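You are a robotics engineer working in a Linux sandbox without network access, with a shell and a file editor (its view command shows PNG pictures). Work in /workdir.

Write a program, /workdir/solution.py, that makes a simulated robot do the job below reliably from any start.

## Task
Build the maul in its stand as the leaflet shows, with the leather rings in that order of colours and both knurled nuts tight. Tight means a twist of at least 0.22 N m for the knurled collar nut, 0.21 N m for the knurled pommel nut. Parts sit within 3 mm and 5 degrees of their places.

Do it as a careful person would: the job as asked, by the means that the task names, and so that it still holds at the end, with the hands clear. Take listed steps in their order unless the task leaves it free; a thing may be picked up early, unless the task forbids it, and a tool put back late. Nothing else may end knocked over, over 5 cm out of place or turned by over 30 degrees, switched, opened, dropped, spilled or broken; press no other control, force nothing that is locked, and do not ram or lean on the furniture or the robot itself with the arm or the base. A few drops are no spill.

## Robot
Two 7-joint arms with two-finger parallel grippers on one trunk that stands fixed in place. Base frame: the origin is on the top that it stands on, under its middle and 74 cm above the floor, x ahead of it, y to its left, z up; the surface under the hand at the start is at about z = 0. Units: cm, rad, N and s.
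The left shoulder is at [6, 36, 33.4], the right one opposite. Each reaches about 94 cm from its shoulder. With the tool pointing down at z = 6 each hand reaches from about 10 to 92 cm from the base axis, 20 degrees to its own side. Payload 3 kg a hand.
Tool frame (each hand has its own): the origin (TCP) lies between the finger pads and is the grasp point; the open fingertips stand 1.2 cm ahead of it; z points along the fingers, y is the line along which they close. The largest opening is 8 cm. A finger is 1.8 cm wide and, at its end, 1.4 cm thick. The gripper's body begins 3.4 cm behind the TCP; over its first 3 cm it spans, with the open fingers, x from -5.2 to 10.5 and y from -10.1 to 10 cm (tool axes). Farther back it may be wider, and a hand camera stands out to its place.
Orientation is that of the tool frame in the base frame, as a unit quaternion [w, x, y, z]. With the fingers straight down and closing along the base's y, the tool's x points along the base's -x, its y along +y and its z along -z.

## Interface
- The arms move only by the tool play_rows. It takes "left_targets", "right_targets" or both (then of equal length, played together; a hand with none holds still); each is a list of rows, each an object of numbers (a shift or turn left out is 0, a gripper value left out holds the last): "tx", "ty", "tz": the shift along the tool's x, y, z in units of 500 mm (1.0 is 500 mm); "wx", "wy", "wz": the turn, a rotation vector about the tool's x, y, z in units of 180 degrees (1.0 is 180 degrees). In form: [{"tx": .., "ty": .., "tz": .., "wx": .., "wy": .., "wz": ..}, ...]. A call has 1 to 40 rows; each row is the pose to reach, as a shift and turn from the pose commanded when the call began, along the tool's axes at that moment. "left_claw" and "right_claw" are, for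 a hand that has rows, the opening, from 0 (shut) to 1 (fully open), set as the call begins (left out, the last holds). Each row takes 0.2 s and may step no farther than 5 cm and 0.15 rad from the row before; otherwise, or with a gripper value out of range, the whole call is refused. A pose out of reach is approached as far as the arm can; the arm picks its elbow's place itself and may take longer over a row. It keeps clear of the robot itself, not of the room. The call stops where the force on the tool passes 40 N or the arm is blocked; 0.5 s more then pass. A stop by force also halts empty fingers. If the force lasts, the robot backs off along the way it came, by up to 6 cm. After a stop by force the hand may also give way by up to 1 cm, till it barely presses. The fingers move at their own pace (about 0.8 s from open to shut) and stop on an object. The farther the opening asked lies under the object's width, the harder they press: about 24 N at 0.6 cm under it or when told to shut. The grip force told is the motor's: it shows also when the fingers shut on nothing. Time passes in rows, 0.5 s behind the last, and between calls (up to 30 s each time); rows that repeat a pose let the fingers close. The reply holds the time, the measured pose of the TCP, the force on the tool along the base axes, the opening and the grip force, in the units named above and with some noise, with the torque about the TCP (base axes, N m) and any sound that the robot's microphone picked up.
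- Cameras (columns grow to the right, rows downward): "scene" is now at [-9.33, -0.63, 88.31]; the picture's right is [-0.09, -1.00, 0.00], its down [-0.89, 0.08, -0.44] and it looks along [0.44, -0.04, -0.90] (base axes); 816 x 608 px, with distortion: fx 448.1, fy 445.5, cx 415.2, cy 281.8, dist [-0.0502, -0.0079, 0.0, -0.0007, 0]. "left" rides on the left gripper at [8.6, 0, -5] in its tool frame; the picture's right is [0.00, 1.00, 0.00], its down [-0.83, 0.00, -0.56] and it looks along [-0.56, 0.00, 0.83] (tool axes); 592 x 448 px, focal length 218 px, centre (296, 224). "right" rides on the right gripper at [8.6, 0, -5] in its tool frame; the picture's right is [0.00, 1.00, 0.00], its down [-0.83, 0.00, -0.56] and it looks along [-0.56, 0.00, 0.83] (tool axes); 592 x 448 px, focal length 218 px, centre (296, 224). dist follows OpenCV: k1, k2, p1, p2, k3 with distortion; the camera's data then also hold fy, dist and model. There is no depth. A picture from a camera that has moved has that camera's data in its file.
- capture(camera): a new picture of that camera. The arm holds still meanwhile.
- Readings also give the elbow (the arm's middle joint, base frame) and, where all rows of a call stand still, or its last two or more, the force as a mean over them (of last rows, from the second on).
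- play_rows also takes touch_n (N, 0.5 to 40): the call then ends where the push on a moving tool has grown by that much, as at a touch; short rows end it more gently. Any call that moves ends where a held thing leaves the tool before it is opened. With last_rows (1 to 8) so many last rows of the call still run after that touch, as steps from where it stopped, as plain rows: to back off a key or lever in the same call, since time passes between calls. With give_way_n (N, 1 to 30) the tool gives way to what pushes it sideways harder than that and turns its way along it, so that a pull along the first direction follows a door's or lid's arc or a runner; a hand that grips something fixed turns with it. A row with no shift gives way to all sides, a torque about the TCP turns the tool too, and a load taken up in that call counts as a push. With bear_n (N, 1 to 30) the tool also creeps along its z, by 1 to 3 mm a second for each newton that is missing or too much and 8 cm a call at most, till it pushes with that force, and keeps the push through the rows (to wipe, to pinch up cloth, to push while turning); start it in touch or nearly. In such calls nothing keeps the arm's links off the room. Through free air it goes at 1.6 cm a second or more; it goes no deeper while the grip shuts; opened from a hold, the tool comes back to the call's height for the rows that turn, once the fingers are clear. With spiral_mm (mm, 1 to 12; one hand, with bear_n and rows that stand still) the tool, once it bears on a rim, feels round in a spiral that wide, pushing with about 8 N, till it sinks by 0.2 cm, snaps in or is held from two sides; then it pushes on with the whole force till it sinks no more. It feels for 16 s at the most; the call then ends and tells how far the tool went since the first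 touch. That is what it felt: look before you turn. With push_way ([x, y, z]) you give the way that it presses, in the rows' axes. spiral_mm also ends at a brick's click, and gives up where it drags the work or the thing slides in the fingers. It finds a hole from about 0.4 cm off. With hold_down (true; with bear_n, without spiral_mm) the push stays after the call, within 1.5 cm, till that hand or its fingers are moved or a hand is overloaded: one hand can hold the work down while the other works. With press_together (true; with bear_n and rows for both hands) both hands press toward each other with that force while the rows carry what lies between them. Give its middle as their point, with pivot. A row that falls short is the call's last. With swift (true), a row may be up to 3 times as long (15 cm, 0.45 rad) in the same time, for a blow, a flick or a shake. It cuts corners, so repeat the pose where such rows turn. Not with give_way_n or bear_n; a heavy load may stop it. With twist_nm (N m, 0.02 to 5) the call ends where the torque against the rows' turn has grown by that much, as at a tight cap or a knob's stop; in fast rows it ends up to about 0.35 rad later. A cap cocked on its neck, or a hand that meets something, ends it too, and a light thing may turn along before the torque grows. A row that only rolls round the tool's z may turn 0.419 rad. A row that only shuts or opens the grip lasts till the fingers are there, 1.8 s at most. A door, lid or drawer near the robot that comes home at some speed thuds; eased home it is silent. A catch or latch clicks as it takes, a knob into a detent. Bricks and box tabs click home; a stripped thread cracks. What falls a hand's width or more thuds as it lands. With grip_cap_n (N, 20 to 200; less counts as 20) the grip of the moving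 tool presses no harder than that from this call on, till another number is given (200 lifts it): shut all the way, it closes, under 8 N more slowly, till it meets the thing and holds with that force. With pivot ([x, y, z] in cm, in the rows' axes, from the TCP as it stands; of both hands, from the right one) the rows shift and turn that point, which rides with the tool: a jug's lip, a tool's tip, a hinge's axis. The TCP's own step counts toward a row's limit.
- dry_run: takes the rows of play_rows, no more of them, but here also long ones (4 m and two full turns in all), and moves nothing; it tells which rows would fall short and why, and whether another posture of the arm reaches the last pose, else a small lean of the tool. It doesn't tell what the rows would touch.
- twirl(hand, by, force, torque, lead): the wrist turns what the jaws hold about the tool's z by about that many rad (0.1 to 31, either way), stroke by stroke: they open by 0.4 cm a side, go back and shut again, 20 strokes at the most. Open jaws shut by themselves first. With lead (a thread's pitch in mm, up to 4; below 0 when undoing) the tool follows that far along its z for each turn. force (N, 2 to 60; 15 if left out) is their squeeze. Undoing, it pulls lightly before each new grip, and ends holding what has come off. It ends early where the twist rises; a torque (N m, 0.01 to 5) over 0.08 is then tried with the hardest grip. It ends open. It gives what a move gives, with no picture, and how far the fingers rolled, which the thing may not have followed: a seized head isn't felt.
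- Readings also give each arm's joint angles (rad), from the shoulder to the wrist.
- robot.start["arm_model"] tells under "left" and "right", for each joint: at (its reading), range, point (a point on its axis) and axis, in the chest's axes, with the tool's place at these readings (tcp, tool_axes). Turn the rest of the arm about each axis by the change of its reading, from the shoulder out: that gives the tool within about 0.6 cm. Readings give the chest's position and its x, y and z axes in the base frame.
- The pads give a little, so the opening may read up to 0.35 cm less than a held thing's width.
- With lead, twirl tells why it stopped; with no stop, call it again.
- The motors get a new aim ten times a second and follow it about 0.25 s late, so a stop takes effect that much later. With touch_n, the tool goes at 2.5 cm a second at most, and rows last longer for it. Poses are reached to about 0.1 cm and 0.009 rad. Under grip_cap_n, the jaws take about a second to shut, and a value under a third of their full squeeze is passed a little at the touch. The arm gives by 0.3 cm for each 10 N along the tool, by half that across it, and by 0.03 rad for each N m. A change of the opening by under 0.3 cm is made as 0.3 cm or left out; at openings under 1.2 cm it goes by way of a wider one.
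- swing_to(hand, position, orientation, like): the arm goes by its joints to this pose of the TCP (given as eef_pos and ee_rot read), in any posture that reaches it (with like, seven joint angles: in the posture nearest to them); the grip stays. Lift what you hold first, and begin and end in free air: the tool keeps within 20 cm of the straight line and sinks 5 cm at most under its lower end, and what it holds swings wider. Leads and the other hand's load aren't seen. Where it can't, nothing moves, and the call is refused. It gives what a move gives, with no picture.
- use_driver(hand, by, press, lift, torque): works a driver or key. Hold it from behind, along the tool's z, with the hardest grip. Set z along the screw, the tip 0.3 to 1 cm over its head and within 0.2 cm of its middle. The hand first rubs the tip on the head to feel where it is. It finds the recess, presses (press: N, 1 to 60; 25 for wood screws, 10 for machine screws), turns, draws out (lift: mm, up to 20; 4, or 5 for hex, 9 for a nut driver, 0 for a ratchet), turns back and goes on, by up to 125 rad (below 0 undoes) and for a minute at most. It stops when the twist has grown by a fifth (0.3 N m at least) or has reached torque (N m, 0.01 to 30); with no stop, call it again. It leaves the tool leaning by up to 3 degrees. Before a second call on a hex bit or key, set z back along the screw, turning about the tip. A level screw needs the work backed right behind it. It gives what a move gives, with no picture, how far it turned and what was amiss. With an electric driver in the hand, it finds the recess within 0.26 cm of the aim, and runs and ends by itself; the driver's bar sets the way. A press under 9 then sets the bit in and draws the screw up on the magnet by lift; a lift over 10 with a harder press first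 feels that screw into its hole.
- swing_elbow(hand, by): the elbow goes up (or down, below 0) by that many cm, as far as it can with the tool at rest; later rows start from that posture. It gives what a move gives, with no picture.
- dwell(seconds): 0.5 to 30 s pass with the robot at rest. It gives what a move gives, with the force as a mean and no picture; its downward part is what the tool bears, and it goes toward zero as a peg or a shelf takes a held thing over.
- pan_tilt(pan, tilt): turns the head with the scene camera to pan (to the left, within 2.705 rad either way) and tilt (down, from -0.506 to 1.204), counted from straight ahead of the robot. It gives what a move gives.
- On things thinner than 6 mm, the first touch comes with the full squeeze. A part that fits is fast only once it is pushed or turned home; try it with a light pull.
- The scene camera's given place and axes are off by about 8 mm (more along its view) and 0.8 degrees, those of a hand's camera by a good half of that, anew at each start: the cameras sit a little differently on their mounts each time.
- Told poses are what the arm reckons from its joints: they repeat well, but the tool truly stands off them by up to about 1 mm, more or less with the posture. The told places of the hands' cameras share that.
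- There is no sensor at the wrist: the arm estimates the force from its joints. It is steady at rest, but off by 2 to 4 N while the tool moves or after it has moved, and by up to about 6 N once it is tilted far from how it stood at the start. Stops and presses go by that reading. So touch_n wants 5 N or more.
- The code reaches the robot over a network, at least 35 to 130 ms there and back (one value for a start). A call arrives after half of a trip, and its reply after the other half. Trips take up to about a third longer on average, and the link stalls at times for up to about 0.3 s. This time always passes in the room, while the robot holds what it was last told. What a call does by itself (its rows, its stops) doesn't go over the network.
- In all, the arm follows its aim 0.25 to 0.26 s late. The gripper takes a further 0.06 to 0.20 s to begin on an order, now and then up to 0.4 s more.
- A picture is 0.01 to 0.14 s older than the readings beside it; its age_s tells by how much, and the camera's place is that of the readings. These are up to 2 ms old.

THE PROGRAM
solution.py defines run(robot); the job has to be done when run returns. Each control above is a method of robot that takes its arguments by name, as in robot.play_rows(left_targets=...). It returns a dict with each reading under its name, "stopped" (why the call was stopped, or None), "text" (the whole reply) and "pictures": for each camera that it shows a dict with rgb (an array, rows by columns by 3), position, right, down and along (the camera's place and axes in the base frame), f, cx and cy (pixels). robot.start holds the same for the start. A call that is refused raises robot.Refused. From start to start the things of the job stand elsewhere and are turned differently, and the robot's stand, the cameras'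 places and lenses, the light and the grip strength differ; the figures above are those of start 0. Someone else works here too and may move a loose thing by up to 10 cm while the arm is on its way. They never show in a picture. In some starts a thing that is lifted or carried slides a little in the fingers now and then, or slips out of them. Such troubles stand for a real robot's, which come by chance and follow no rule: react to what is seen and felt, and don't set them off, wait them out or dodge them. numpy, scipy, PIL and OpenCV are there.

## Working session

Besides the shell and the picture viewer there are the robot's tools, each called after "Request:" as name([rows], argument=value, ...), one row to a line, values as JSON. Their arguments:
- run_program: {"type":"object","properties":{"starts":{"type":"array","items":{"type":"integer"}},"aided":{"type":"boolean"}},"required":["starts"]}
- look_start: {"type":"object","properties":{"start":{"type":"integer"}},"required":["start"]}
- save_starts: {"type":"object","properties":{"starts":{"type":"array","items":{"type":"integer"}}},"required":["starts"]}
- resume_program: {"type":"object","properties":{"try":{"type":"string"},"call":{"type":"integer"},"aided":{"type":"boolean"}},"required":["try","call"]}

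Start 0 reads:
clock: 0.0
left_eef_pos: [62.85, 12.42, 25.54]
left_ee_rot: [0.0, 0.0, 1.0, 0.0]
left_force: [0.0, 0.0, 0.0]
left_moment: [0.0, 0.0, 0.0]
left_width: 7.99
left_grip_force: 0.1
left_joint angles: [0.304, 0.278, 0.098, 1.906, -0.033, 0.96, 0.415]
left_elbow: [21.62, 30.3, 61.5]
right_eef_pos: [44.22, -27.79, 32.77]
right_ee_rot: [0.0, 0.0, 1.0, 0.0]
right_force: [0.0, 0.0, 0.0]
right_moment: [0.0, 0.0, 0.0]
right_width: 7.99
right_grip_force: 0.2
right_joint angles: [0.098, -0.48, 0.106, 2.564, 0.056, 1.056, 0.166]
right_elbow: [-1.41, -35.78, 65.21]
chest position: [0.02, 0.01, 33.41]
chest axes: [[1.0, 0.0, 0.0], [0.0, 1.0, 0.0], [0.0, 0.0, 1.0]]
head pan, tilt: [-0.094, 1.112]
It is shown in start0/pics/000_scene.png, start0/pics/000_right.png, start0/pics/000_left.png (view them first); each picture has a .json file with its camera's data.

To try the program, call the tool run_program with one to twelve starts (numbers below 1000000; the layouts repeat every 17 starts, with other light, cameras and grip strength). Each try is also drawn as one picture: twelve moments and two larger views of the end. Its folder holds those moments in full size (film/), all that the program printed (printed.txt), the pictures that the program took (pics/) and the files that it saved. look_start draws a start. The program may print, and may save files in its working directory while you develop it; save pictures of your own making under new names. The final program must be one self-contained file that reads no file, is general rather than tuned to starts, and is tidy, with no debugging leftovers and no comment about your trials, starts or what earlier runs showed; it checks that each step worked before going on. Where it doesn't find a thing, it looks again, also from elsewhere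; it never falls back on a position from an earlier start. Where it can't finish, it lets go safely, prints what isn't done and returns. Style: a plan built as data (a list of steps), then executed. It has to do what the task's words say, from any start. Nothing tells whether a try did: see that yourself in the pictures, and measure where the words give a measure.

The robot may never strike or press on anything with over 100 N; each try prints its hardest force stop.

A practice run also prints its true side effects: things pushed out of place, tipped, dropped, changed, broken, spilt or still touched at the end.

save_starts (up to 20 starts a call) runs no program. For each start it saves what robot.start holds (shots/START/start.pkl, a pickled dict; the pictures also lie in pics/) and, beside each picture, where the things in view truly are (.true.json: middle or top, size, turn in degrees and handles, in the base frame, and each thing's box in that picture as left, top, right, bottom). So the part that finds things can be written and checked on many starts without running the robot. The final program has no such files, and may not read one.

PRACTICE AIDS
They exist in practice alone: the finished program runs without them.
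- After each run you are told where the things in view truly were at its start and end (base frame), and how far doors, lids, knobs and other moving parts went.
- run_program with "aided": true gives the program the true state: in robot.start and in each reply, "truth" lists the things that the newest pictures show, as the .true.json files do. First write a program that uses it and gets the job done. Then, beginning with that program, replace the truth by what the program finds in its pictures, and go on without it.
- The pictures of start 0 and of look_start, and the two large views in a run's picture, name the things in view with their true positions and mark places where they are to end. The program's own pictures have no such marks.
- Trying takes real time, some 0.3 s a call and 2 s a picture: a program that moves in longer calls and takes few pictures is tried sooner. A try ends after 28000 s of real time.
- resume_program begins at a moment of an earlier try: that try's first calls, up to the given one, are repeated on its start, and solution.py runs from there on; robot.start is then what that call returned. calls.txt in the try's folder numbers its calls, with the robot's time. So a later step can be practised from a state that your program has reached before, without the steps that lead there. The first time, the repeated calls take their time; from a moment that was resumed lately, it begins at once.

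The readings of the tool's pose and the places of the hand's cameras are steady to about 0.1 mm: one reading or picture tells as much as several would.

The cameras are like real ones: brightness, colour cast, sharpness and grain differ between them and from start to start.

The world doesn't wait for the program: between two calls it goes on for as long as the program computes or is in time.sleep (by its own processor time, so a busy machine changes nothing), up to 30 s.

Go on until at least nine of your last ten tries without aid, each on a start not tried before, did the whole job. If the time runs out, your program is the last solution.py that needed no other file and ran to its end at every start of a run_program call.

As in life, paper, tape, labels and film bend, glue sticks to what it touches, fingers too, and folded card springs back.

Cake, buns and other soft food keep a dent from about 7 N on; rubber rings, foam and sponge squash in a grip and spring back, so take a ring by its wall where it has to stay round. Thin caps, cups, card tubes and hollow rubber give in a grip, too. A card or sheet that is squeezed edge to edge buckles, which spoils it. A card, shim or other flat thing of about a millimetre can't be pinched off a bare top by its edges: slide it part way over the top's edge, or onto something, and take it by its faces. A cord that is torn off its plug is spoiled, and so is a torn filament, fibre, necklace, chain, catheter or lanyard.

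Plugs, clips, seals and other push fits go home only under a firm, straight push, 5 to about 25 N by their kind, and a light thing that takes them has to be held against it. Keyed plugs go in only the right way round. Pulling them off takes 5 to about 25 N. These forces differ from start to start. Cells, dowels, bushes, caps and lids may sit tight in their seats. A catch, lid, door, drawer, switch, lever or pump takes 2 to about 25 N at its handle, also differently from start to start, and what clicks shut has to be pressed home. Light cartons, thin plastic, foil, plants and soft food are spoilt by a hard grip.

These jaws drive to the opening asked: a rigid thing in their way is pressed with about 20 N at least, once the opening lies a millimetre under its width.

```bash
cd /workdir; ls -laR . | head -50; cat start0/pics/*.json; nproc; free -g; python3 -c "import cv2, numpy, scipy; print(cv2.__version__, numpy.__version__, scipy.__version__)"
```

```text
.:
total 16
drwxr-xr-x  4 agent agent 4096 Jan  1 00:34 .
drwxr-xr-x 22 root  root  4096 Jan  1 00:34 ..
drwxr-xr-x  2 agent agent 4096 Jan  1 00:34 pics
drwxr-xr-x  3 agent agent 4096 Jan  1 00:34 start0

./pics:
total 8
drwxr-xr-x 2 agent agent 4096 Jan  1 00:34 .
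drwxr-xr-x 4 agent agent 4096 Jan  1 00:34 ..

./start0:
total 12
drwxr-xr-x 3 agent agent 4096 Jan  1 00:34 .
drwxr-xr-x 4 agent agent 4096 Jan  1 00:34 ..
drwxr-xr-x 2 agent agent 4096 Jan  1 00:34 pics

./start0/pics:
total 1456
drwxr-xr-x 2 agent agent   4096 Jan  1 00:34 .
drwxr-xr-x 3 agent agent   4096 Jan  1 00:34 ..
-rw-r--r-- 1 agent agent    192 Jan  1  1970 000_left.json
-rw-r--r-- 1 agent agent 324584 Jan  1  1970 000_left.png
-rw-r--r-- 1 agent agent    194 Jan  1  1970 000_right.json
-rw-r--r-- 1 agent agent 394486 Jan  1  1970 000_right.png
-rw-r--r-- 1 agent agent    273 Jan  1  1970 000_scene.json
-rw-r--r-- 1 agent agent 744364 Jan  1  1970 000_scene.png
{"position": [54.26, 12.38, 30.53], "right": [-0.0006, 1.0, 0.002], "down": [0.8281, -0.0007, 0.5606], "along": [0.5606, 0.0021, -0.8281], "f": 217.6, "cx": 296.0, "cy": 224.0, "age_s": 0.052}{"position": [35.56, -27.77, 37.87], "right": [-0.0002, 1.0, 0.0011], "down": [0.8281, -0.0004, 0.5606], "along": [0.5606, 0.0011, -0.8281], "f": 217.6, "cx": 296.0, "cy": 224.0, "age_s": 0.025}{"position": [-9.33, -0.63, 88.31], "right": [-0.0944, -0.9955, 0.0], "down": [-0.8921, 0.0846, -0.4438], "along": [0.4418, -0.0419, -0.8961], "f": 448.1, "cx": 415.2, "cy": 281.8, "fy": 445.5, "dist": [-0.0502, -0.0079, 0.0, -0.0007, 0], "model": "radial", "age_s": 0.035}2
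               total        used        free      shared  buff/cache   available
Mem:               3           0           3           0           0           3
Swap:              0           0           0
4.12.0 2.3.5 1.16.1
```

View /workdir/start0/pics/000_scene.png

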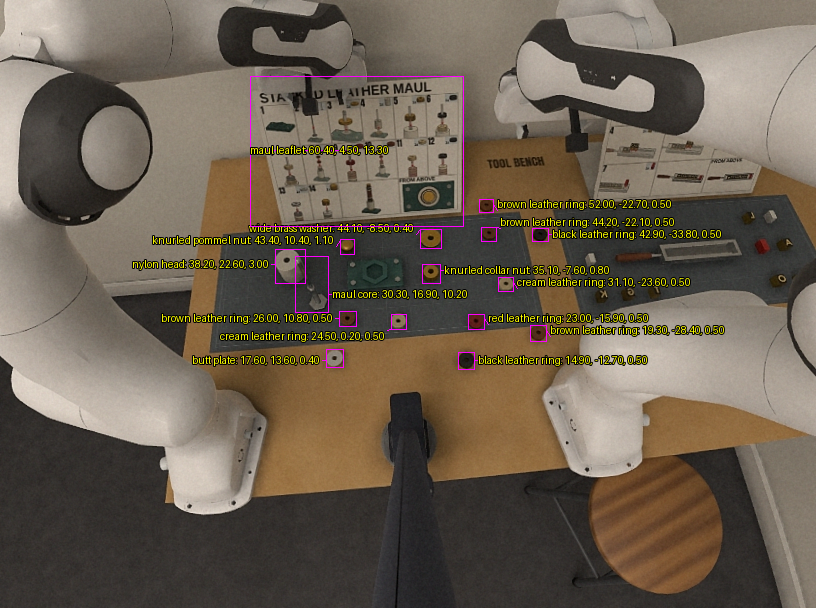

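View /workdir/start0/pics/000_right.png

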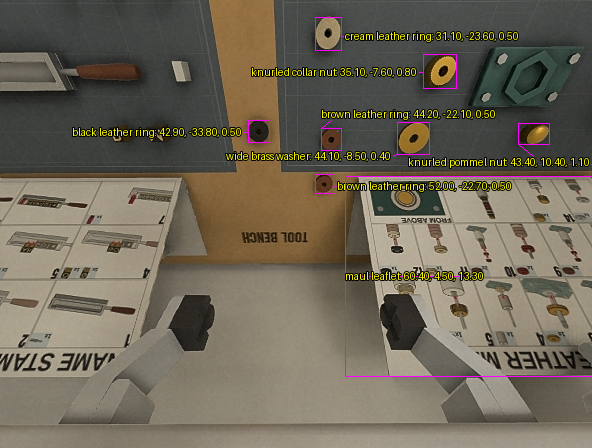

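View /workdir/start0/pics/000_left.png

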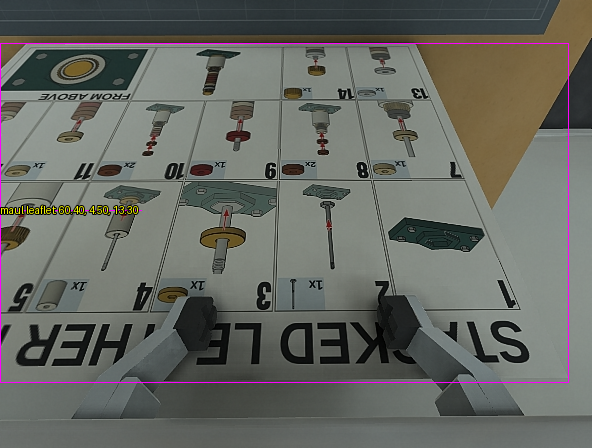

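Request:
save_starts(starts=[0,1,2,3,4,5,6,7,8,9,10,11,12,13,14,15,16])

```text
shots/0: start.pkl, pics/000_scene.true.json, pics/000_right.true.json, pics/000_left.true.json
shots/1: start.pkl, pics/000_scene.true.json, pics/000_right.true.json, pics/000_left.true.json
shots/2: start.pkl, pics/000_scene.true.json, pics/000_right.true.json, pics/000_left.true.json
shots/3: start.pkl, pics/000_scene.true.json, pics/000_right.true.json, pics/000_left.true.json
shots/4: start.pkl, pics/000_scene.true.json, pics/000_right.true.json, pics/000_left.true.json
shots/5: start.pkl, pics/000_scene.true.json, pics/000_right.true.json, pics/000_left.true.json
shots/6: start.pkl, pics/000_scene.true.json, pics/000_right.true.json, pics/000_left.true.json
shots/7: start.pkl, pics/000_scene.true.json, pics/000_right.true.json, pics/000_left.true.json
shots/8: start.pkl, pics/000_scene.true.json, pics/000_right.true.json, pics/000_left.true.json
shots/9: start.pkl, pics/000_scene.true.json, pics/000_right.true.json, pics/000_left.true.json
shots/10: start.pkl, pics/000_scene.true.json, pics/000_right.true.json, pics/000_left.true.json
shots/11: start.pkl, pics/000_scene.true.json, pics/000_right.true.json, pics/000_left.true.json
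shots/12: start.pkl, pics/000_scene.true.json, pics/000_right.true.json, pics/000_left.true.json
shots/13: start.pkl, pics/000_scene.true.json, pics/000_right.true.json, pics/000_left.true.json
shots/14: start.pkl, pics/000_scene.true.json, pics/000_right.true.json, pics/000_left.true.json
shots/15: start.pkl, pics/000_scene.true.json, pics/000_right.true.json, pics/000_left.true.json
shots/16: start.pkl, pics/000_scene.true.json, pics/000_right.true.json, pics/000_left.true.json
```

```bash
cd /workdir; ls -R shots/0; cat shots/0/pics/000_scene.true.json; echo; python3 -c "
import pickle
s=pickle.load(open('shots/0/start.pkl','rb'))
for k,v in s.items():
    if k=='pictures':
        for c,p in v.items(): print(c,{a:(b if a!='rgb' else b.shape) for a,b in p.items()})
    else: print(k,v)
"
```

```text
shots/0:
pics
start.pkl

shots/0/pics:
000_left.json
000_left.png
000_left.true.json
000_right.json
000_right.png
000_right.true.json
000_scene.json
000_scene.png
000_scene.true.json
{"time_s": 0.0, "things": [{"name": "maul core", "centre": [30.3, 16.9, 10.2], "size": [3.4, 3.9, 20.4], "yaw": 70.0, "tilt": 0, "foot_top_z": [0.0, 20.4], "box": [295, 256, 328, 312]}, {"name": "wide brass washer", "centre": [44.1, -8.5, 0.4], "size": [4.8, 4.8, 0.8], "yaw": 63.0, "tilt": 0, "foot_top_z": [0.0, 0.8], "box": [420, 229, 441, 248]}, {"name": "nylon head", "centre": [38.2, 22.6, 3.0], "size": [5.2, 5.2, 6.0], "yaw": -61.0, "tilt": 0, "foot_top_z": [0.0, 6.0], "box": [275, 249, 305, 283]}, {"name": "black leather ring", "centre": [14.9, -12.7, 0.5], "size": [3.2, 3.2, 1.0], "yaw": 159.0, "tilt": 0, "foot_top_z": [0.0, 1.0], "box": [458, 352, 474, 369]}, {"name": "cream leather ring", "centre": [24.5, 0.2, 0.5], "size": [3.2, 3.2, 1.0], "yaw": 126.0, "tilt": 0, "foot_top_z": [0.0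, 1.0], "box": [391, 314, 406, 329]}, {"name": "brown leather ring", "centre": [26.0, 10.8, 0.5], "size": [3.2, 3.2, 1.0], "yaw": 7.0, "tilt": 0, "foot_top_z": [0.0, 1.0], "box": [339, 311, 356, 326]}, {"name": "brown leather ring", "centre": [19.3, -28.4, 0.5], "size": [3.2, 3.2, 1.0], "yaw": 69.0, "tilt": 0, "foot_top_z": [0.0, 1.0], "box": [530, 325, 546, 341]}, {"name": "red leather ring", "centre": [23.0, -15.9, 0.5], "size": [3.2, 3.2, 1.0], "yaw": 45.0, "tilt": 0, "foot_top_z": [0.0, 1.0], "box": [468, 314, 484, 329]}, {"name": "brown leather ring", "centre": [44.2, -22.1, 0.5], "size": [3.2, 3.2, 1.0], "yaw": 121.0, "tilt": 0, "foot_top_z": [0.0, 1.0], "box": [481, 227, 496, 241]}, {"name": "brown leather ring", "centre": [52.0, -22.7, 0.5], "size": [3.2, 3.2, 1.0], "yaw": 121.0, "tilt": 0, "foot_top_z": [0.0, 1.0], "box": [479, 199, 493, 212]}, {"name": "cream leather ring", "centre": [31.1, -23.6, 0.5], "size": [3.2, 3.2, 1.0], "yaw": -59.0, "tilt": 0, "foot_top_z": [0.0, 1.0], "box": [498, 277, 513, 291]}, {"name": "black leather ring", "centre": [42.9, -33.8, 0.5], "size": [3.2, 3.2, 1.0], "yaw": -157.0, "tilt": 0, "foot_top_z": [0.0, 1.0], "box": [532, 228, 548, 241]}, {"name": "butt plate", "centre": [17.6, 13.6, 0.4], "size": [3.4, 3.4, 0.8], "yaw": 105.0, "tilt": 0, "foot_top_z": [0.0, 0.8], "box": [326, 349, 343, 367]}, {"name": "knurled collar nut", "centre": [35.1, -7.6, 0.8], "size": [3.8, 3.8, 1.6], "yaw": 37.0, "tilt": 0, "foot_top_z": [0.0, 1.6], "box": [422, 264, 440, 283]}, {"name": "knurled pommel nut", "centre": [43.4, 10.4, 1.1], "size": [2.8, 2.8, 2.2], "yaw": 75.0, "tilt": 0, "foot_top_z": [0.0, 2.2], "box": [340, 239, 354, 254]}, {"name": "maul leaflet", "centre": [60.4, 4.5, 13.3], "size": [42.0, 19.3, 26.5], "yaw": -90.0, "tilt": 0, "foot_top_z":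 [0.0, 26.5], "box": [250, 76, 463, 226]}]}
stopped None
text clock: 0.0
left_eef_pos: [62.85, 12.42, 25.54]
left_ee_rot: [0.0, 0.0, 1.0, 0.0]
left_force: [0.0, 0.0, 0.0]
left_moment: [0.0, 0.0, 0.0]
left_width: 7.99
left_grip_force: 0.1
left_joint angles: [0.304, 0.278, 0.098, 1.906, -0.033, 0.96, 0.415]
left_elbow: [21.62, 30.3, 61.5]
right_eef_pos: [44.22, -27.79, 32.77]
right_ee_rot: [0.0, 0.0, 1.0, 0.0]
right_force: [0.0, 0.0, 0.0]
right_moment: [0.0, 0.0, 0.0]
right_width: 7.99
right_grip_force: 0.2
right_joint angles: [0.098, -0.48, 0.106, 2.564, 0.056, 1.056, 0.166]
right_elbow: [-1.41, -35.78, 65.21]
chest position: [0.02, 0.01, 33.41]
chest axes: [[1.0, 0.0, 0.0], [0.0, 1.0, 0.0], [0.0, 0.0, 1.0]]
head pan, tilt: [-0.094, 1.112]
clock 0.0
left_eef_pos [62.85, 12.42, 25.54]
left_ee_rot [0.0, 0.0, 1.0, 0.0]
left_force [0.0, 0.0, 0.0]
left_moment [0.0, 0.0, 0.0]
left_width 7.99
left_grip_force 0.1
left_joint angles [0.304, 0.278, 0.098, 1.906, -0.033, 0.96, 0.415]
left_elbow [21.62, 30.3, 61.5]
right_eef_pos [44.22, -27.79, 32.77]
right_ee_rot [0.0, 0.0, 1.0, 0.0]
right_force [0.0, 0.0, 0.0]
right_moment [0.0, 0.0, 0.0]
right_width 7.99
right_grip_force 0.2
right_joint angles [0.098, -0.48, 0.106, 2.564, 0.056, 1.056, 0.166]
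right_elbow [-1.41, -35.78, 65.21]
chest position [0.02, 0.01, 33.41]
chest axes [[1.0, 0.0, 0.0], [0.0, 1.0, 0.0], [0.0, 0.0, 1.0]]
head pan, tilt [-0.094, 1.112]
scene {'position': array([-9.33, -0.63, 88.31]), 'right': array([-0.0944, -0.9955,  0.    ]), 'down': array([-0.8921,  0.0846, -0.4438]), 'along': array([ 0.4418, -0.0419, -0.8961]), 'f': 448.1, 'cx': 415.2, 'cy': 281.8, 'fy': 445.5, 'dist': array([-0.0502, -0.0079,  0.    , -0.0007,  0.    ]), 'model': 'radial', 'age_s': 0.035, 'rgb': (608, 816, 3)}
right {'position': array([ 35.56, -27.77,  37.87]), 'right': array([-2.0e-04,  1.0e+00,  1.1e-03]), 'down': array([ 8.281e-01, -4.000e-04,  5.606e-01]), 'along': array([ 0.5606,  0.0011, -0.8281]), 'f': 217.6, 'cx': 296.0, 'cy': 224.0, 'age_s': 0.025, 'rgb': (448, 592, 3)}
left {'position': array([54.26, 12.38, 30.53]), 'right': array([-6.e-04,  1.e+00,  2.e-03]), 'down': array([ 8.281e-01, -7.000e-04,  5.606e-01]), 'along': array([ 0.5606,  0.0021, -0.8281]), 'f': 217.6, 'cx': 296.0, 'cy': 224.0, 'age_s': 0.052, 'rgb': (448, 592, 3)}
arm_model {'left': {'at': [0.30299, 0.27803, 0.09704, 1.90538, -0.03299, 0.95976, 0.41539], 'range': [[-2.86234, 2.86234], [-1.72788, 1.72788], [-2.86234, 2.86234], [0.10472, 3.03687], [-2.86234, 2.86234], [-0.57596, 3.12414], [-3.64774, 2.07694]], 'point': [[6.0, 36.0, 0.0], [6.0, 36.0, 0.0], [14.28, 33.41, 30.39], [21.58, 30.29, 28.14], [54.79, 15.95, 12.85], [54.79, 15.95, 12.85], [62.85, 12.41, 2.15]], 'axis': [[0.0, 0.0, -1.0], [0.2984, 0.9544, 0.0], [-0.262, 0.0819, -0.9616], [0.3859, 0.9222, -0.0266], [-0.7495, 0.3302, 0.5738], [0.4034, 0.915, 0.0004], [-0.0001, -0.0004, 1.0]], 'slides': [False, False, False, False, False, False, False], 'tcp': [62.85, 12.41, -7.85], 'tool_axes': [[-1.0, 0.0, -0.0001], [0.0, 1.0, 0.0004], [0.0001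, 0.0004, -1.0]]}, 'right': {'at': [0.09861, -0.47962, 0.10612, 2.56389, 0.0562, 1.0554, 0.16528], 'range': [[-2.86234, 2.86234], [-1.72788, 1.72788], [-2.86234, 2.86234], [0.10472, 3.03687], [-2.86234, 2.86234], [-0.57596, 3.12414], [-3.64774, 2.07694]], 'point': [[6.0, -36.0, 0.0], [6.0, -36.0, 0.0], [-8.51, -37.44, 28.04], [-1.35, -35.85, 31.82], [35.54, -29.23, 20.07], [35.54, -29.23, 20.07], [44.22, -27.79, 9.38]], 'axis': [[0.0, 0.0, 1.0], [-0.0984, 0.9951, 0.0], [-0.4591, -0.0454, 0.8872], [-0.1914, 0.9803, -0.0489], [0.8584, 0.143, -0.4926], [-0.1644, 0.9864, 0.0], [0.0002, 0.0, -1.0]], 'slides': [False, False, False, False, False, False, False], 'tcp': [44.22, -27.79, -0.62], 'tool_axes': [[-1.0, 0.0001, -0.0002], [0.0001, 1.0, 0.0], [0.0002, 0.0, -1.0]]}}
```

```bash
cd /workdir; cat > m.py <<'E'
import sys,cv2,numpy as np
# montage: out cols scale files...
out=sys.argv[1]; cols=int(sys.argv[2]); sc=float(sys.argv[3]); fs=sys.argv[4:]
ims=[cv2.imread(f) for f in fs]
ims=[cv2.resize(i,None,fx=sc,fy=sc,interpolation=cv2.INTER_AREA if sc<1 else cv2.INTER_CUBIC) for i in ims]
h=max(i.shape[0] for i in ims); w=max(i.shape[1] for i in ims)
rows=(len(ims)+cols-1)//cols
M=np.zeros((rows*h,cols*w,3),np.uint8)
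for k,i in enumerate(ims):
    M[k//cols*h:k//cols*h+i.shape[0],k%cols*w:k%cols*w+i.shape[1]]=i
    cv2.putText(M,fs[k][-28:],(k%cols*w+3,k//cols*h+14),0,0.45,(0,255,255),1)
cv2.imwrite(out,M)
E
mkdir -p v; python3 m.py v/a.png 2 1 shots/{1,2,3,4}/pics/000_scene.png;python3 m.py v/b.png 3 0.8 shots/{5,6,7,8,9,10}/pics/000_scene.png; python3 m.py v/c.png 3 0.8 shots/{11,12,13,14,15,16}/pics/000_scene.png
python3 -c "
import json,pickle
for i in range(17):
    t=json.load(open(f'shots/{i}/pics/000_scene.true.json'))['things']
    s=pickle.load(open(f'shots/{i}/start.pkl','rb'))
    print(i,s['left_eef_pos'],s['right_eef_pos'],s['head pan, tilt'],s['pictures']['scene']['position'],s['pictures']['scene']['f'],s['pictures']['left']['f'],s['chest position'])
    print('   ',[(''.join(w[:3] for w in x['name'].split()[:2]),*x['centre'][:2]) for x in t])
    print('   ',[(x['name'],x['size'],x['yaw'],x['foot_top_z']) for x in t if 'maul' in x['name']])
"
```

```text
0 [62.85, 12.42, 25.54] [44.22, -27.79, 32.77] [-0.094, 1.112] [-9.33 -0.63 88.31] 448.1 217.6 [0.02, 0.01, 33.41]
    [('maucor', 30.3, 16.9), ('widbra', 44.1, -8.5), ('nylhea', 38.2, 22.6), ('blalea', 14.9, -12.7), ('crelea', 24.5, 0.2), ('brolea', 26.0, 10.8), ('brolea', 19.3, -28.4), ('redlea', 23.0, -15.9), ('brolea', 44.2, -22.1), ('brolea', 52.0, -22.7), ('crelea', 31.1, -23.6), ('blalea', 42.9, -33.8), ('butpla', 17.6, 13.6), ('knucol', 35.1, -7.6), ('knupom', 43.4, 10.4), ('maulea', 60.4, 4.5)]
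    [('maul core', [3.4, 3.9, 20.4], 70.0, [0.0, 20.4]), ('maul leaflet', [42.0, 19.3, 26.5], -90.0, [0.0, 26.5])]
1 [48.22, 27.76, 31.24] [56.45, -12.92, 27.38] [-0.031, 1.08] [-9.07 -0.21 88.51] 439.8 217.6 [-0.0, 0.01, 33.4]
    [('maucor', 59.9, 31.3), ('widbra', 42.9, 25.7), ('nylhea', 14.1, 20.8), ('blalea', 26.9, 2.3), ('crelea', 27.4, 31.3), ('brolea', 31.0, -24.6), ('brolea', 26.9, -13.1), ('redlea', 9.8, -21.8), ('brolea', 44.0, 0.7), ('brolea', 36.7, -7.0), ('crelea', 16.4, 7.3), ('blalea', 41.2, -23.3), ('butpla', 28.1, 15.9), ('knucol', 29.4, 24.6), ('knupom', 34.8, 16.3), ('maulea', 61.0, -0.6)]
    [('maul core', [3.4, 3.9, 20.4], -16.0, [0.0, 20.4]), ('maul leaflet', [42.0, 19.3, 26.5], -92.0, [0.0, 26.5])]
2 [45.55, 53.01, 35.01] [56.59, 6.28, 28.59] [0.124, 1.164] [-9.78  0.77 87.96] 416.0 217.6 [-0.01, 0.0, 33.4]
    [('maucor', 26.7, 39.9), ('widbra', 25.5, -0.1), ('nylhea', 30.5, 21.6), ('blalea', 40.4, 25.9), ('crelea', 29.1, -17.4), ('brolea', 12.0, -13.7), ('brolea', 17.6, -3.1), ('redlea', 40.4, 0.4), ('brolea', 43.1, -15.3), ('brolea', 39.5, 13.1), ('crelea', 22.4, 7.1), ('blalea', 29.1, -29.6), ('butpla', 34.1, 42.2), ('knucol', 16.3, 23.3), ('knupom', 20.7, 16.3), ('maulea', 54.5, 11.6)]
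    [('maul core', [3.4, 3.9, 20.4], -15.0, [0.0, 20.4]), ('maul leaflet', [42.0, 19.3, 26.5], -89.0, [0.0, 26.5])]
3 [48.11, 21.84, 27.45] [61.42, -18.44, 33.68] [0.061, 1.096] [-9.2   0.42 88.41] 424.8 217.6 [-0.0, -0.0, 33.39]
    [('maucor', 48.0, 28.2), ('widbra', 43.1, 8.9), ('nylhea', 16.0, 22.0), ('blalea', 43.3, -4.4), ('crelea', 27.8, -10.2), ('brolea', 43.2, -21.6), ('brolea', 31.1, -33.7), ('redlea', 12.2, -8.8), ('brolea', 24.9, -3.8), ('brolea', 15.6, 4.4), ('crelea', 28.1, 5.1), ('blalea', 42.3, 2.7), ('butpla', 19.2, 10.7), ('knucol', 32.9, 16.0), ('knupom', 37.3, 22.5), ('maulea', 59.4, -2.8)]
    [('maul core', [3.4, 3.9, 20.4], -66.0, [0.0, 20.4]), ('maul leaflet', [42.0, 19.3, 26.5], -93.0, [0.0, 26.5])]
4 [57.64, 24.46, 28.44] [50.81, -18.43, 27.99] [0.073, 1.114] [-9.34  0.48 88.28] 494.0 217.6 [0.01, 0.01, 33.4]
    [('maucor', 37.3, 19.5), ('widbra', 27.7, -14.3), ('nylhea', 24.0, 28.9), ('blalea', 42.9, 0.9), ('crelea', 17.6, -16.7), ('brolea', 36.1, -10.3), ('brolea', 37.0, -3.5), ('redlea', 24.6, 0.2), ('brolea', 34.6, -20.5), ('brolea', 36.3, -33.2), ('crelea', 45.0, -9.0), ('blalea', 40.3, -27.8), ('butpla', 45.5, 29.2), ('knucol', 23.3, 13.5), ('knupom', 39.4, 30.4), ('maulea', 59.0, -5.0)]
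    [('maul core', [3.4, 3.9, 20.4], -43.0, [0.0, 20.4]), ('maul leaflet', [42.0, 19.3, 26.5], -89.0, [0.0, 26.5])]
5 [56.83, 14.41, 28.66] [49.71, -25.91, 32.03] [0.042, 1.154] [-9.65  0.26 88.02] 489.9 217.6 [0.01, 0.01, 33.4]
    [('maucor', 32.1, 26.7), ('widbra', 41.1, 31.3), ('nylhea', 36.9, 16.3), ('blalea', 25.7, -32.3), ('crelea', 23.1, 0.3), ('brolea', 28.5, -23.4), ('brolea', 39.7, -19.5), ('redlea', 47.4, -31.0), ('brolea', 15.2, -8.0), ('brolea', 29.2, 17.6), ('crelea', 38.7, -12.4), ('blalea', 45.4, -1.0), ('butpla', 26.6, -10.2), ('knucol', 38.9, 23.9), ('knupom', 43.0, 6.3), ('maulea', 61.2, 1.0)]
    [('maul core', [3.4, 3.9, 20.4], -22.0, [0.0, 20.4]), ('maul leaflet', [42.0, 19.3, 26.5], -88.0, [0.0, 26.5])]
6 [47.25, 31.36, 31.05] [49.54, -15.98, 30.4] [0.037, 1.089] [-9.13  0.26 88.42] 412.0 217.6 [-0.02, 0.01, 33.41]
    [('maucor', 23.0, 22.8), ('widbra', 45.6, 26.1), ('nylhea', 32.8, 20.1), ('blalea', 35.2, -18.9), ('crelea', 57.5, -22.1), ('brolea', 46.4, 3.8), ('brolea', 26.3, 7.0), ('redlea', 40.1, 14.4), ('brolea', 18.0, 8.1), ('brolea', 27.6, -5.9), ('crelea', 27.7, 1.0), ('blalea', 40.3, -9.7), ('butpla', 46.7, 13.9), ('knucol', 24.9, -15.6), ('knupom', 22.0, 15.5), ('maulea', 61.5, 5.7)]
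    [('maul core', [3.4, 3.9, 20.4], -40.0, [0.0, 20.4]), ('maul leaflet', [42.0, 19.3, 26.5], -91.0, [0.0, 26.5])]
7 [49.52, 42.09, 31.22] [48.35, -4.07, 27.64] [0.026, 1.082] [-9.08  0.19 88.49] 459.8 217.6 [-0.01, 0.01, 33.41]
    [('maucor', 38.1, 32.3), ('widbra', 43.7, 3.0), ('nylhea', 31.9, 23.4), ('blalea', 23.6, 13.4), ('crelea', 19.2, 21.5), ('brolea', 56.8, -28.5), ('brolea', 35.0, -6.7), ('redlea', 26.5, 5.8), ('brolea', 26.4, -4.4), ('brolea', 43.2, -8.6), ('crelea', 23.1, -18.8), ('blalea', 36.8, -21.7), ('butpla', 43.9, 39.0), ('knucol', 43.7, 25.5), ('knupom', 46.9, 32.4), ('maulea', 59.5, 7.0)]
    [('maul core', [3.4, 3.9, 20.4], -179.0, [0.0, 20.4]), ('maul leaflet', [42.0, 19.3, 26.5], -91.0, [0.0, 26.5])]
8 [50.44, 30.85, 29.39] [65.89, -20.62, 33.9] [0.145, 1.079] [-9.11  1.   88.53] 448.5 217.6 [-0.0, -0.01, 33.4]
    [('maucor', 45.2, 13.8), ('widbra', 19.1, 2.8), ('nylhea', 35.4, 44.3), ('blalea', 43.5, 3.7), ('crelea', 27.0, 11.3), ('brolea', 32.6, -15.4), ('brolea', 30.2, 4.5), ('redlea', 30.8, -27.0), ('brolea', 28.8, -8.6), ('brolea', 53.9, -25.1), ('crelea', 41.7, -16.4), ('blalea', 40.5, -6.9), ('butpla', 19.6, 23.4), ('knucol', 42.9, 21.7), ('knupom', 16.0, 12.2), ('maulea', 60.4, 9.7)]
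    [('maul core', [3.4, 3.9, 20.4], 28.0, [0.0, 20.4]), ('maul leaflet', [42.0, 19.3, 26.5], -89.0, [0.0, 26.5])]
9 [53.58, 30.05, 28.72] [50.29, -14.55, 29.95] [0.155, 1.216] [-10.24   0.9   87.64] 442.7 217.6 [0.0, -0.01, 33.4]
    [('maucor', 34.9, 22.8), ('widbra', 17.6, 24.8), ('nylhea', 22.4, 38.4), ('blalea', 30.2, 15.8), ('crelea', 13.5, -13.6), ('brolea', 20.3, -15.7), ('brolea', 26.3, -23.4), ('redlea', 14.2, 8.8), ('brolea', -1.1, -16.6), ('brolea', 36.0, -12.6), ('crelea', 17.2, 0.8), ('blalea', 28.6, -6.8), ('butpla', 39.5, 32.4), ('knucol', 26.3, 25.2), ('knupom', 24.3, 20.0), ('maulea', 50.4, 4.5)]
    [('maul core', [3.4, 3.9, 20.4], 114.0, [0.0, 20.4]), ('maul leaflet', [42.0, 19.3, 26.5], -90.0, [0.0, 26.5])]
10 [57.59, 29.05, 27.59] [69.45, -35.94, 27.59] [-0.042, 1.1] [-9.2  -0.28 88.35] 430.1 217.6 [-0.01, 0.01, 33.4]
    [('maucor', 43.9, 28.8), ('widbra', 34.9, -13.8), ('nylhea', 13.8, 25.7), ('blalea', 11.7, -7.1), ('crelea', 34.2, 12.7), ('brolea', 22.9, -1.0), ('brolea', 45.2, 2.1), ('redlea', 46.8, -32.2), ('brolea', 38.8, -20.7), ('brolea', 25.5, -30.2), ('crelea', 32.8, -34.9), ('blalea', 38.2, -6.3), ('butpla', 19.2, 15.3), ('knucol', 33.9, 18.9), ('knupom', 27.1, 8.4), ('maulea', 60.6, -1.0)]
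    [('maul core', [3.4, 3.9, 20.4], 56.0, [0.0, 20.4]), ('maul leaflet', [42.0, 19.3, 26.5], -93.0, [0.0, 26.5])]
11 [48.5, 34.26, 28.25] [51.39, -6.06, 25.58] [0.009, 1.08] [-9.07e+00  6.00e-02  8.85e+01] 430.3 217.6 [0.0, -0.01, 33.4]
    [('maucor', 30.7, 21.3), ('widbra', 44.7, 37.9), ('nylhea', 45.1, 24.7), ('blalea', 27.4, -8.9), ('crelea', 17.7, 27.6), ('brolea', 36.8, -15.9), ('brolea', 13.2, -5.0), ('redlea', 24.6, 9.8), ('brolea', 36.7, 18.9), ('brolea', 15.6, -19.8), ('crelea', 33.1, -3.1), ('blalea', 43.7, -7.9), ('butpla', 38.0, 36.9), ('knucol', 44.3, 13.6), ('knupom', 21.2, -4.0), ('maulea', 60.5, 16.2)]
    [('maul core', [3.4, 3.9, 20.4], -36.0, [0.0, 20.4]), ('maul leaflet', [42.0, 19.3, 26.5], -90.0, [0.0, 26.5])]
12 [46.8, 39.19, 33.56] [59.88, -5.69, 25.1] [0.091, 1.127] [-9.45  0.6  88.19] 418.1 217.6 [-0.0, 0.0, 33.4]
    [('maucor', 34.5, 27.0), ('widbra', 27.3, 11.7), ('nylhea', 39.2, 45.7), ('blalea', 22.3, 24.4), ('crelea', 17.6, 7.7), ('brolea', 44.8, 13.7), ('brolea', 42.1, -22.7), ('redlea', 35.6, -18.3), ('brolea', 44.0, 25.5), ('brolea', 34.8, 3.3), ('crelea', 22.9, -10.9), ('blalea', 38.6, -6.4), ('butpla', 28.5, 4.0), ('knucol', 28.3, 19.1), ('maulea', 58.8, 18.1), ('blaspa', 35.0, -33.5)]
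    [('maul core', [3.4, 3.9, 20.4], -167.0, [0.0, 20.4]), ('maul leaflet', [42.0, 19.3, 26.5], -90.0, [0.0, 26.5])]
13 [61.64, 18.38, 27.31] [60.67, -33.49, 27.84] [0.066, 1.122] [-9.4   0.44 88.24] 416.1 217.6 [0.01, -0.01, 33.4]
    [('maucor', 37.0, 26.2), ('widbra', 44.9, 21.1), ('nylhea', 30.8, 37.4), ('blalea', 30.5, -11.7), ('crelea', 20.7, 11.0), ('brolea', 40.1, -14.4), ('brolea', 36.0, -21.1), ('redlea', 36.5, 15.0), ('brolea', 16.7, -4.2), ('brolea', 55.2, -26.8), ('crelea', 44.8, -5.9), ('blalea', 24.4, -11.9), ('butpla', 27.1, 5.6), ('knucol', 14.2, 7.4), ('knupom', 47.9, 10.3), ('maulea', 61.2, 2.7)]
    [('maul core', [3.4, 3.9, 20.4], 7.0, [0.0, 20.4]), ('maul leaflet', [42.0, 19.3, 26.5], -90.0, [0.0, 26.5])]
14 [43.37, 31.98, 34.18] [51.67, -1.53, 28.39] [0.234, 1.033] [-8.91  1.69 88.85] 422.4 217.6 [-0.01, 0.0, 33.4]
    [('maucor', 23.8, 37.4), ('widbra', 40.2, -9.0), ('nylhea', 25.2, 24.6), ('blalea', 50.6, -19.0), ('crelea', 13.0, 15.6), ('brolea', 27.2, -12.5), ('brolea', 20.3, -4.1), ('redlea', 9.3, 2.2), ('brolea', 20.6, 12.8), ('brolea', 35.6, -2.2), ('crelea', 35.1, -19.0), ('blalea', 16.2, -14.2), ('butpla', 35.8, 37.5), ('knucol', 36.9, 29.4), ('knupom', 37.7, 3.3), ('maulea', 55.5, 6.9)]
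    [('maul core', [3.4, 3.9, 20.4], 91.0, [0.0, 20.4]), ('maul leaflet', [42.0, 19.3, 26.5], -88.0, [0.0, 26.5])]
15 [57.77, 33.35, 24.94] [55.0, -14.96, 26.39] [0.183, 1.04] [-8.88  1.31 88.8 ] 435.7 217.6 [-0.01, 0.01, 33.4]
    [('maucor', 51.3, 42.7), ('widbra', 33.6, 29.6), ('nylhea', 41.0, 39.5), ('blalea', 48.2, -28.4), ('crelea', 28.1, 13.2), ('brolea', 39.3, -1.1), ('brolea', 17.8, 5.7), ('redlea', 31.1, -9.4), ('brolea', 45.3, 9.1), ('brolea', 42.0, -8.4), ('crelea', 39.2, -16.2), ('blalea', 32.9, -18.4), ('butpla', 33.4, 19.4), ('knucol', 21.5, 22.0), ('knupom', 23.9, 38.6), ('maulea', 60.7, 10.4)]
    [('maul core', [3.4, 3.9, 20.4], 137.0, [0.0, 20.4]), ('maul leaflet', [42.0, 19.3, 26.5], -89.0, [0.0, 26.5])]
16 [6.85, 77.97, 34.16] [57.49, 6.22, 27.44] [0.716, 0.93] [-9.95  5.26 89.65] 468.2 217.6 [0.0, -0.01, 33.41]
    [('maucor', 25.0, 52.8), ('widbra', 35.3, 70.4), ('nylhea', 10.7, 63.7), ('blalea', 39.4, 23.4), ('crelea', 37.9, 6.4), ('brolea', 27.2, 39.6), ('brolea', 41.9, 17.0), ('redlea', 18.8, 48.1), ('brolea', 41.7, 50.8), ('brolea', 30.5, 28.3), ('crelea', 57.6, 14.8), ('blalea', 13.6, 19.4), ('butpla', 38.5, 60.5), ('knucol', 39.4, 32.7), ('knupom', 42.8, 70.7), ('letm', 43.0, -9.5)]
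    [('maul core', [3.4, 3.9, 20.4], -45.0, [0.0, 20.4])]
```

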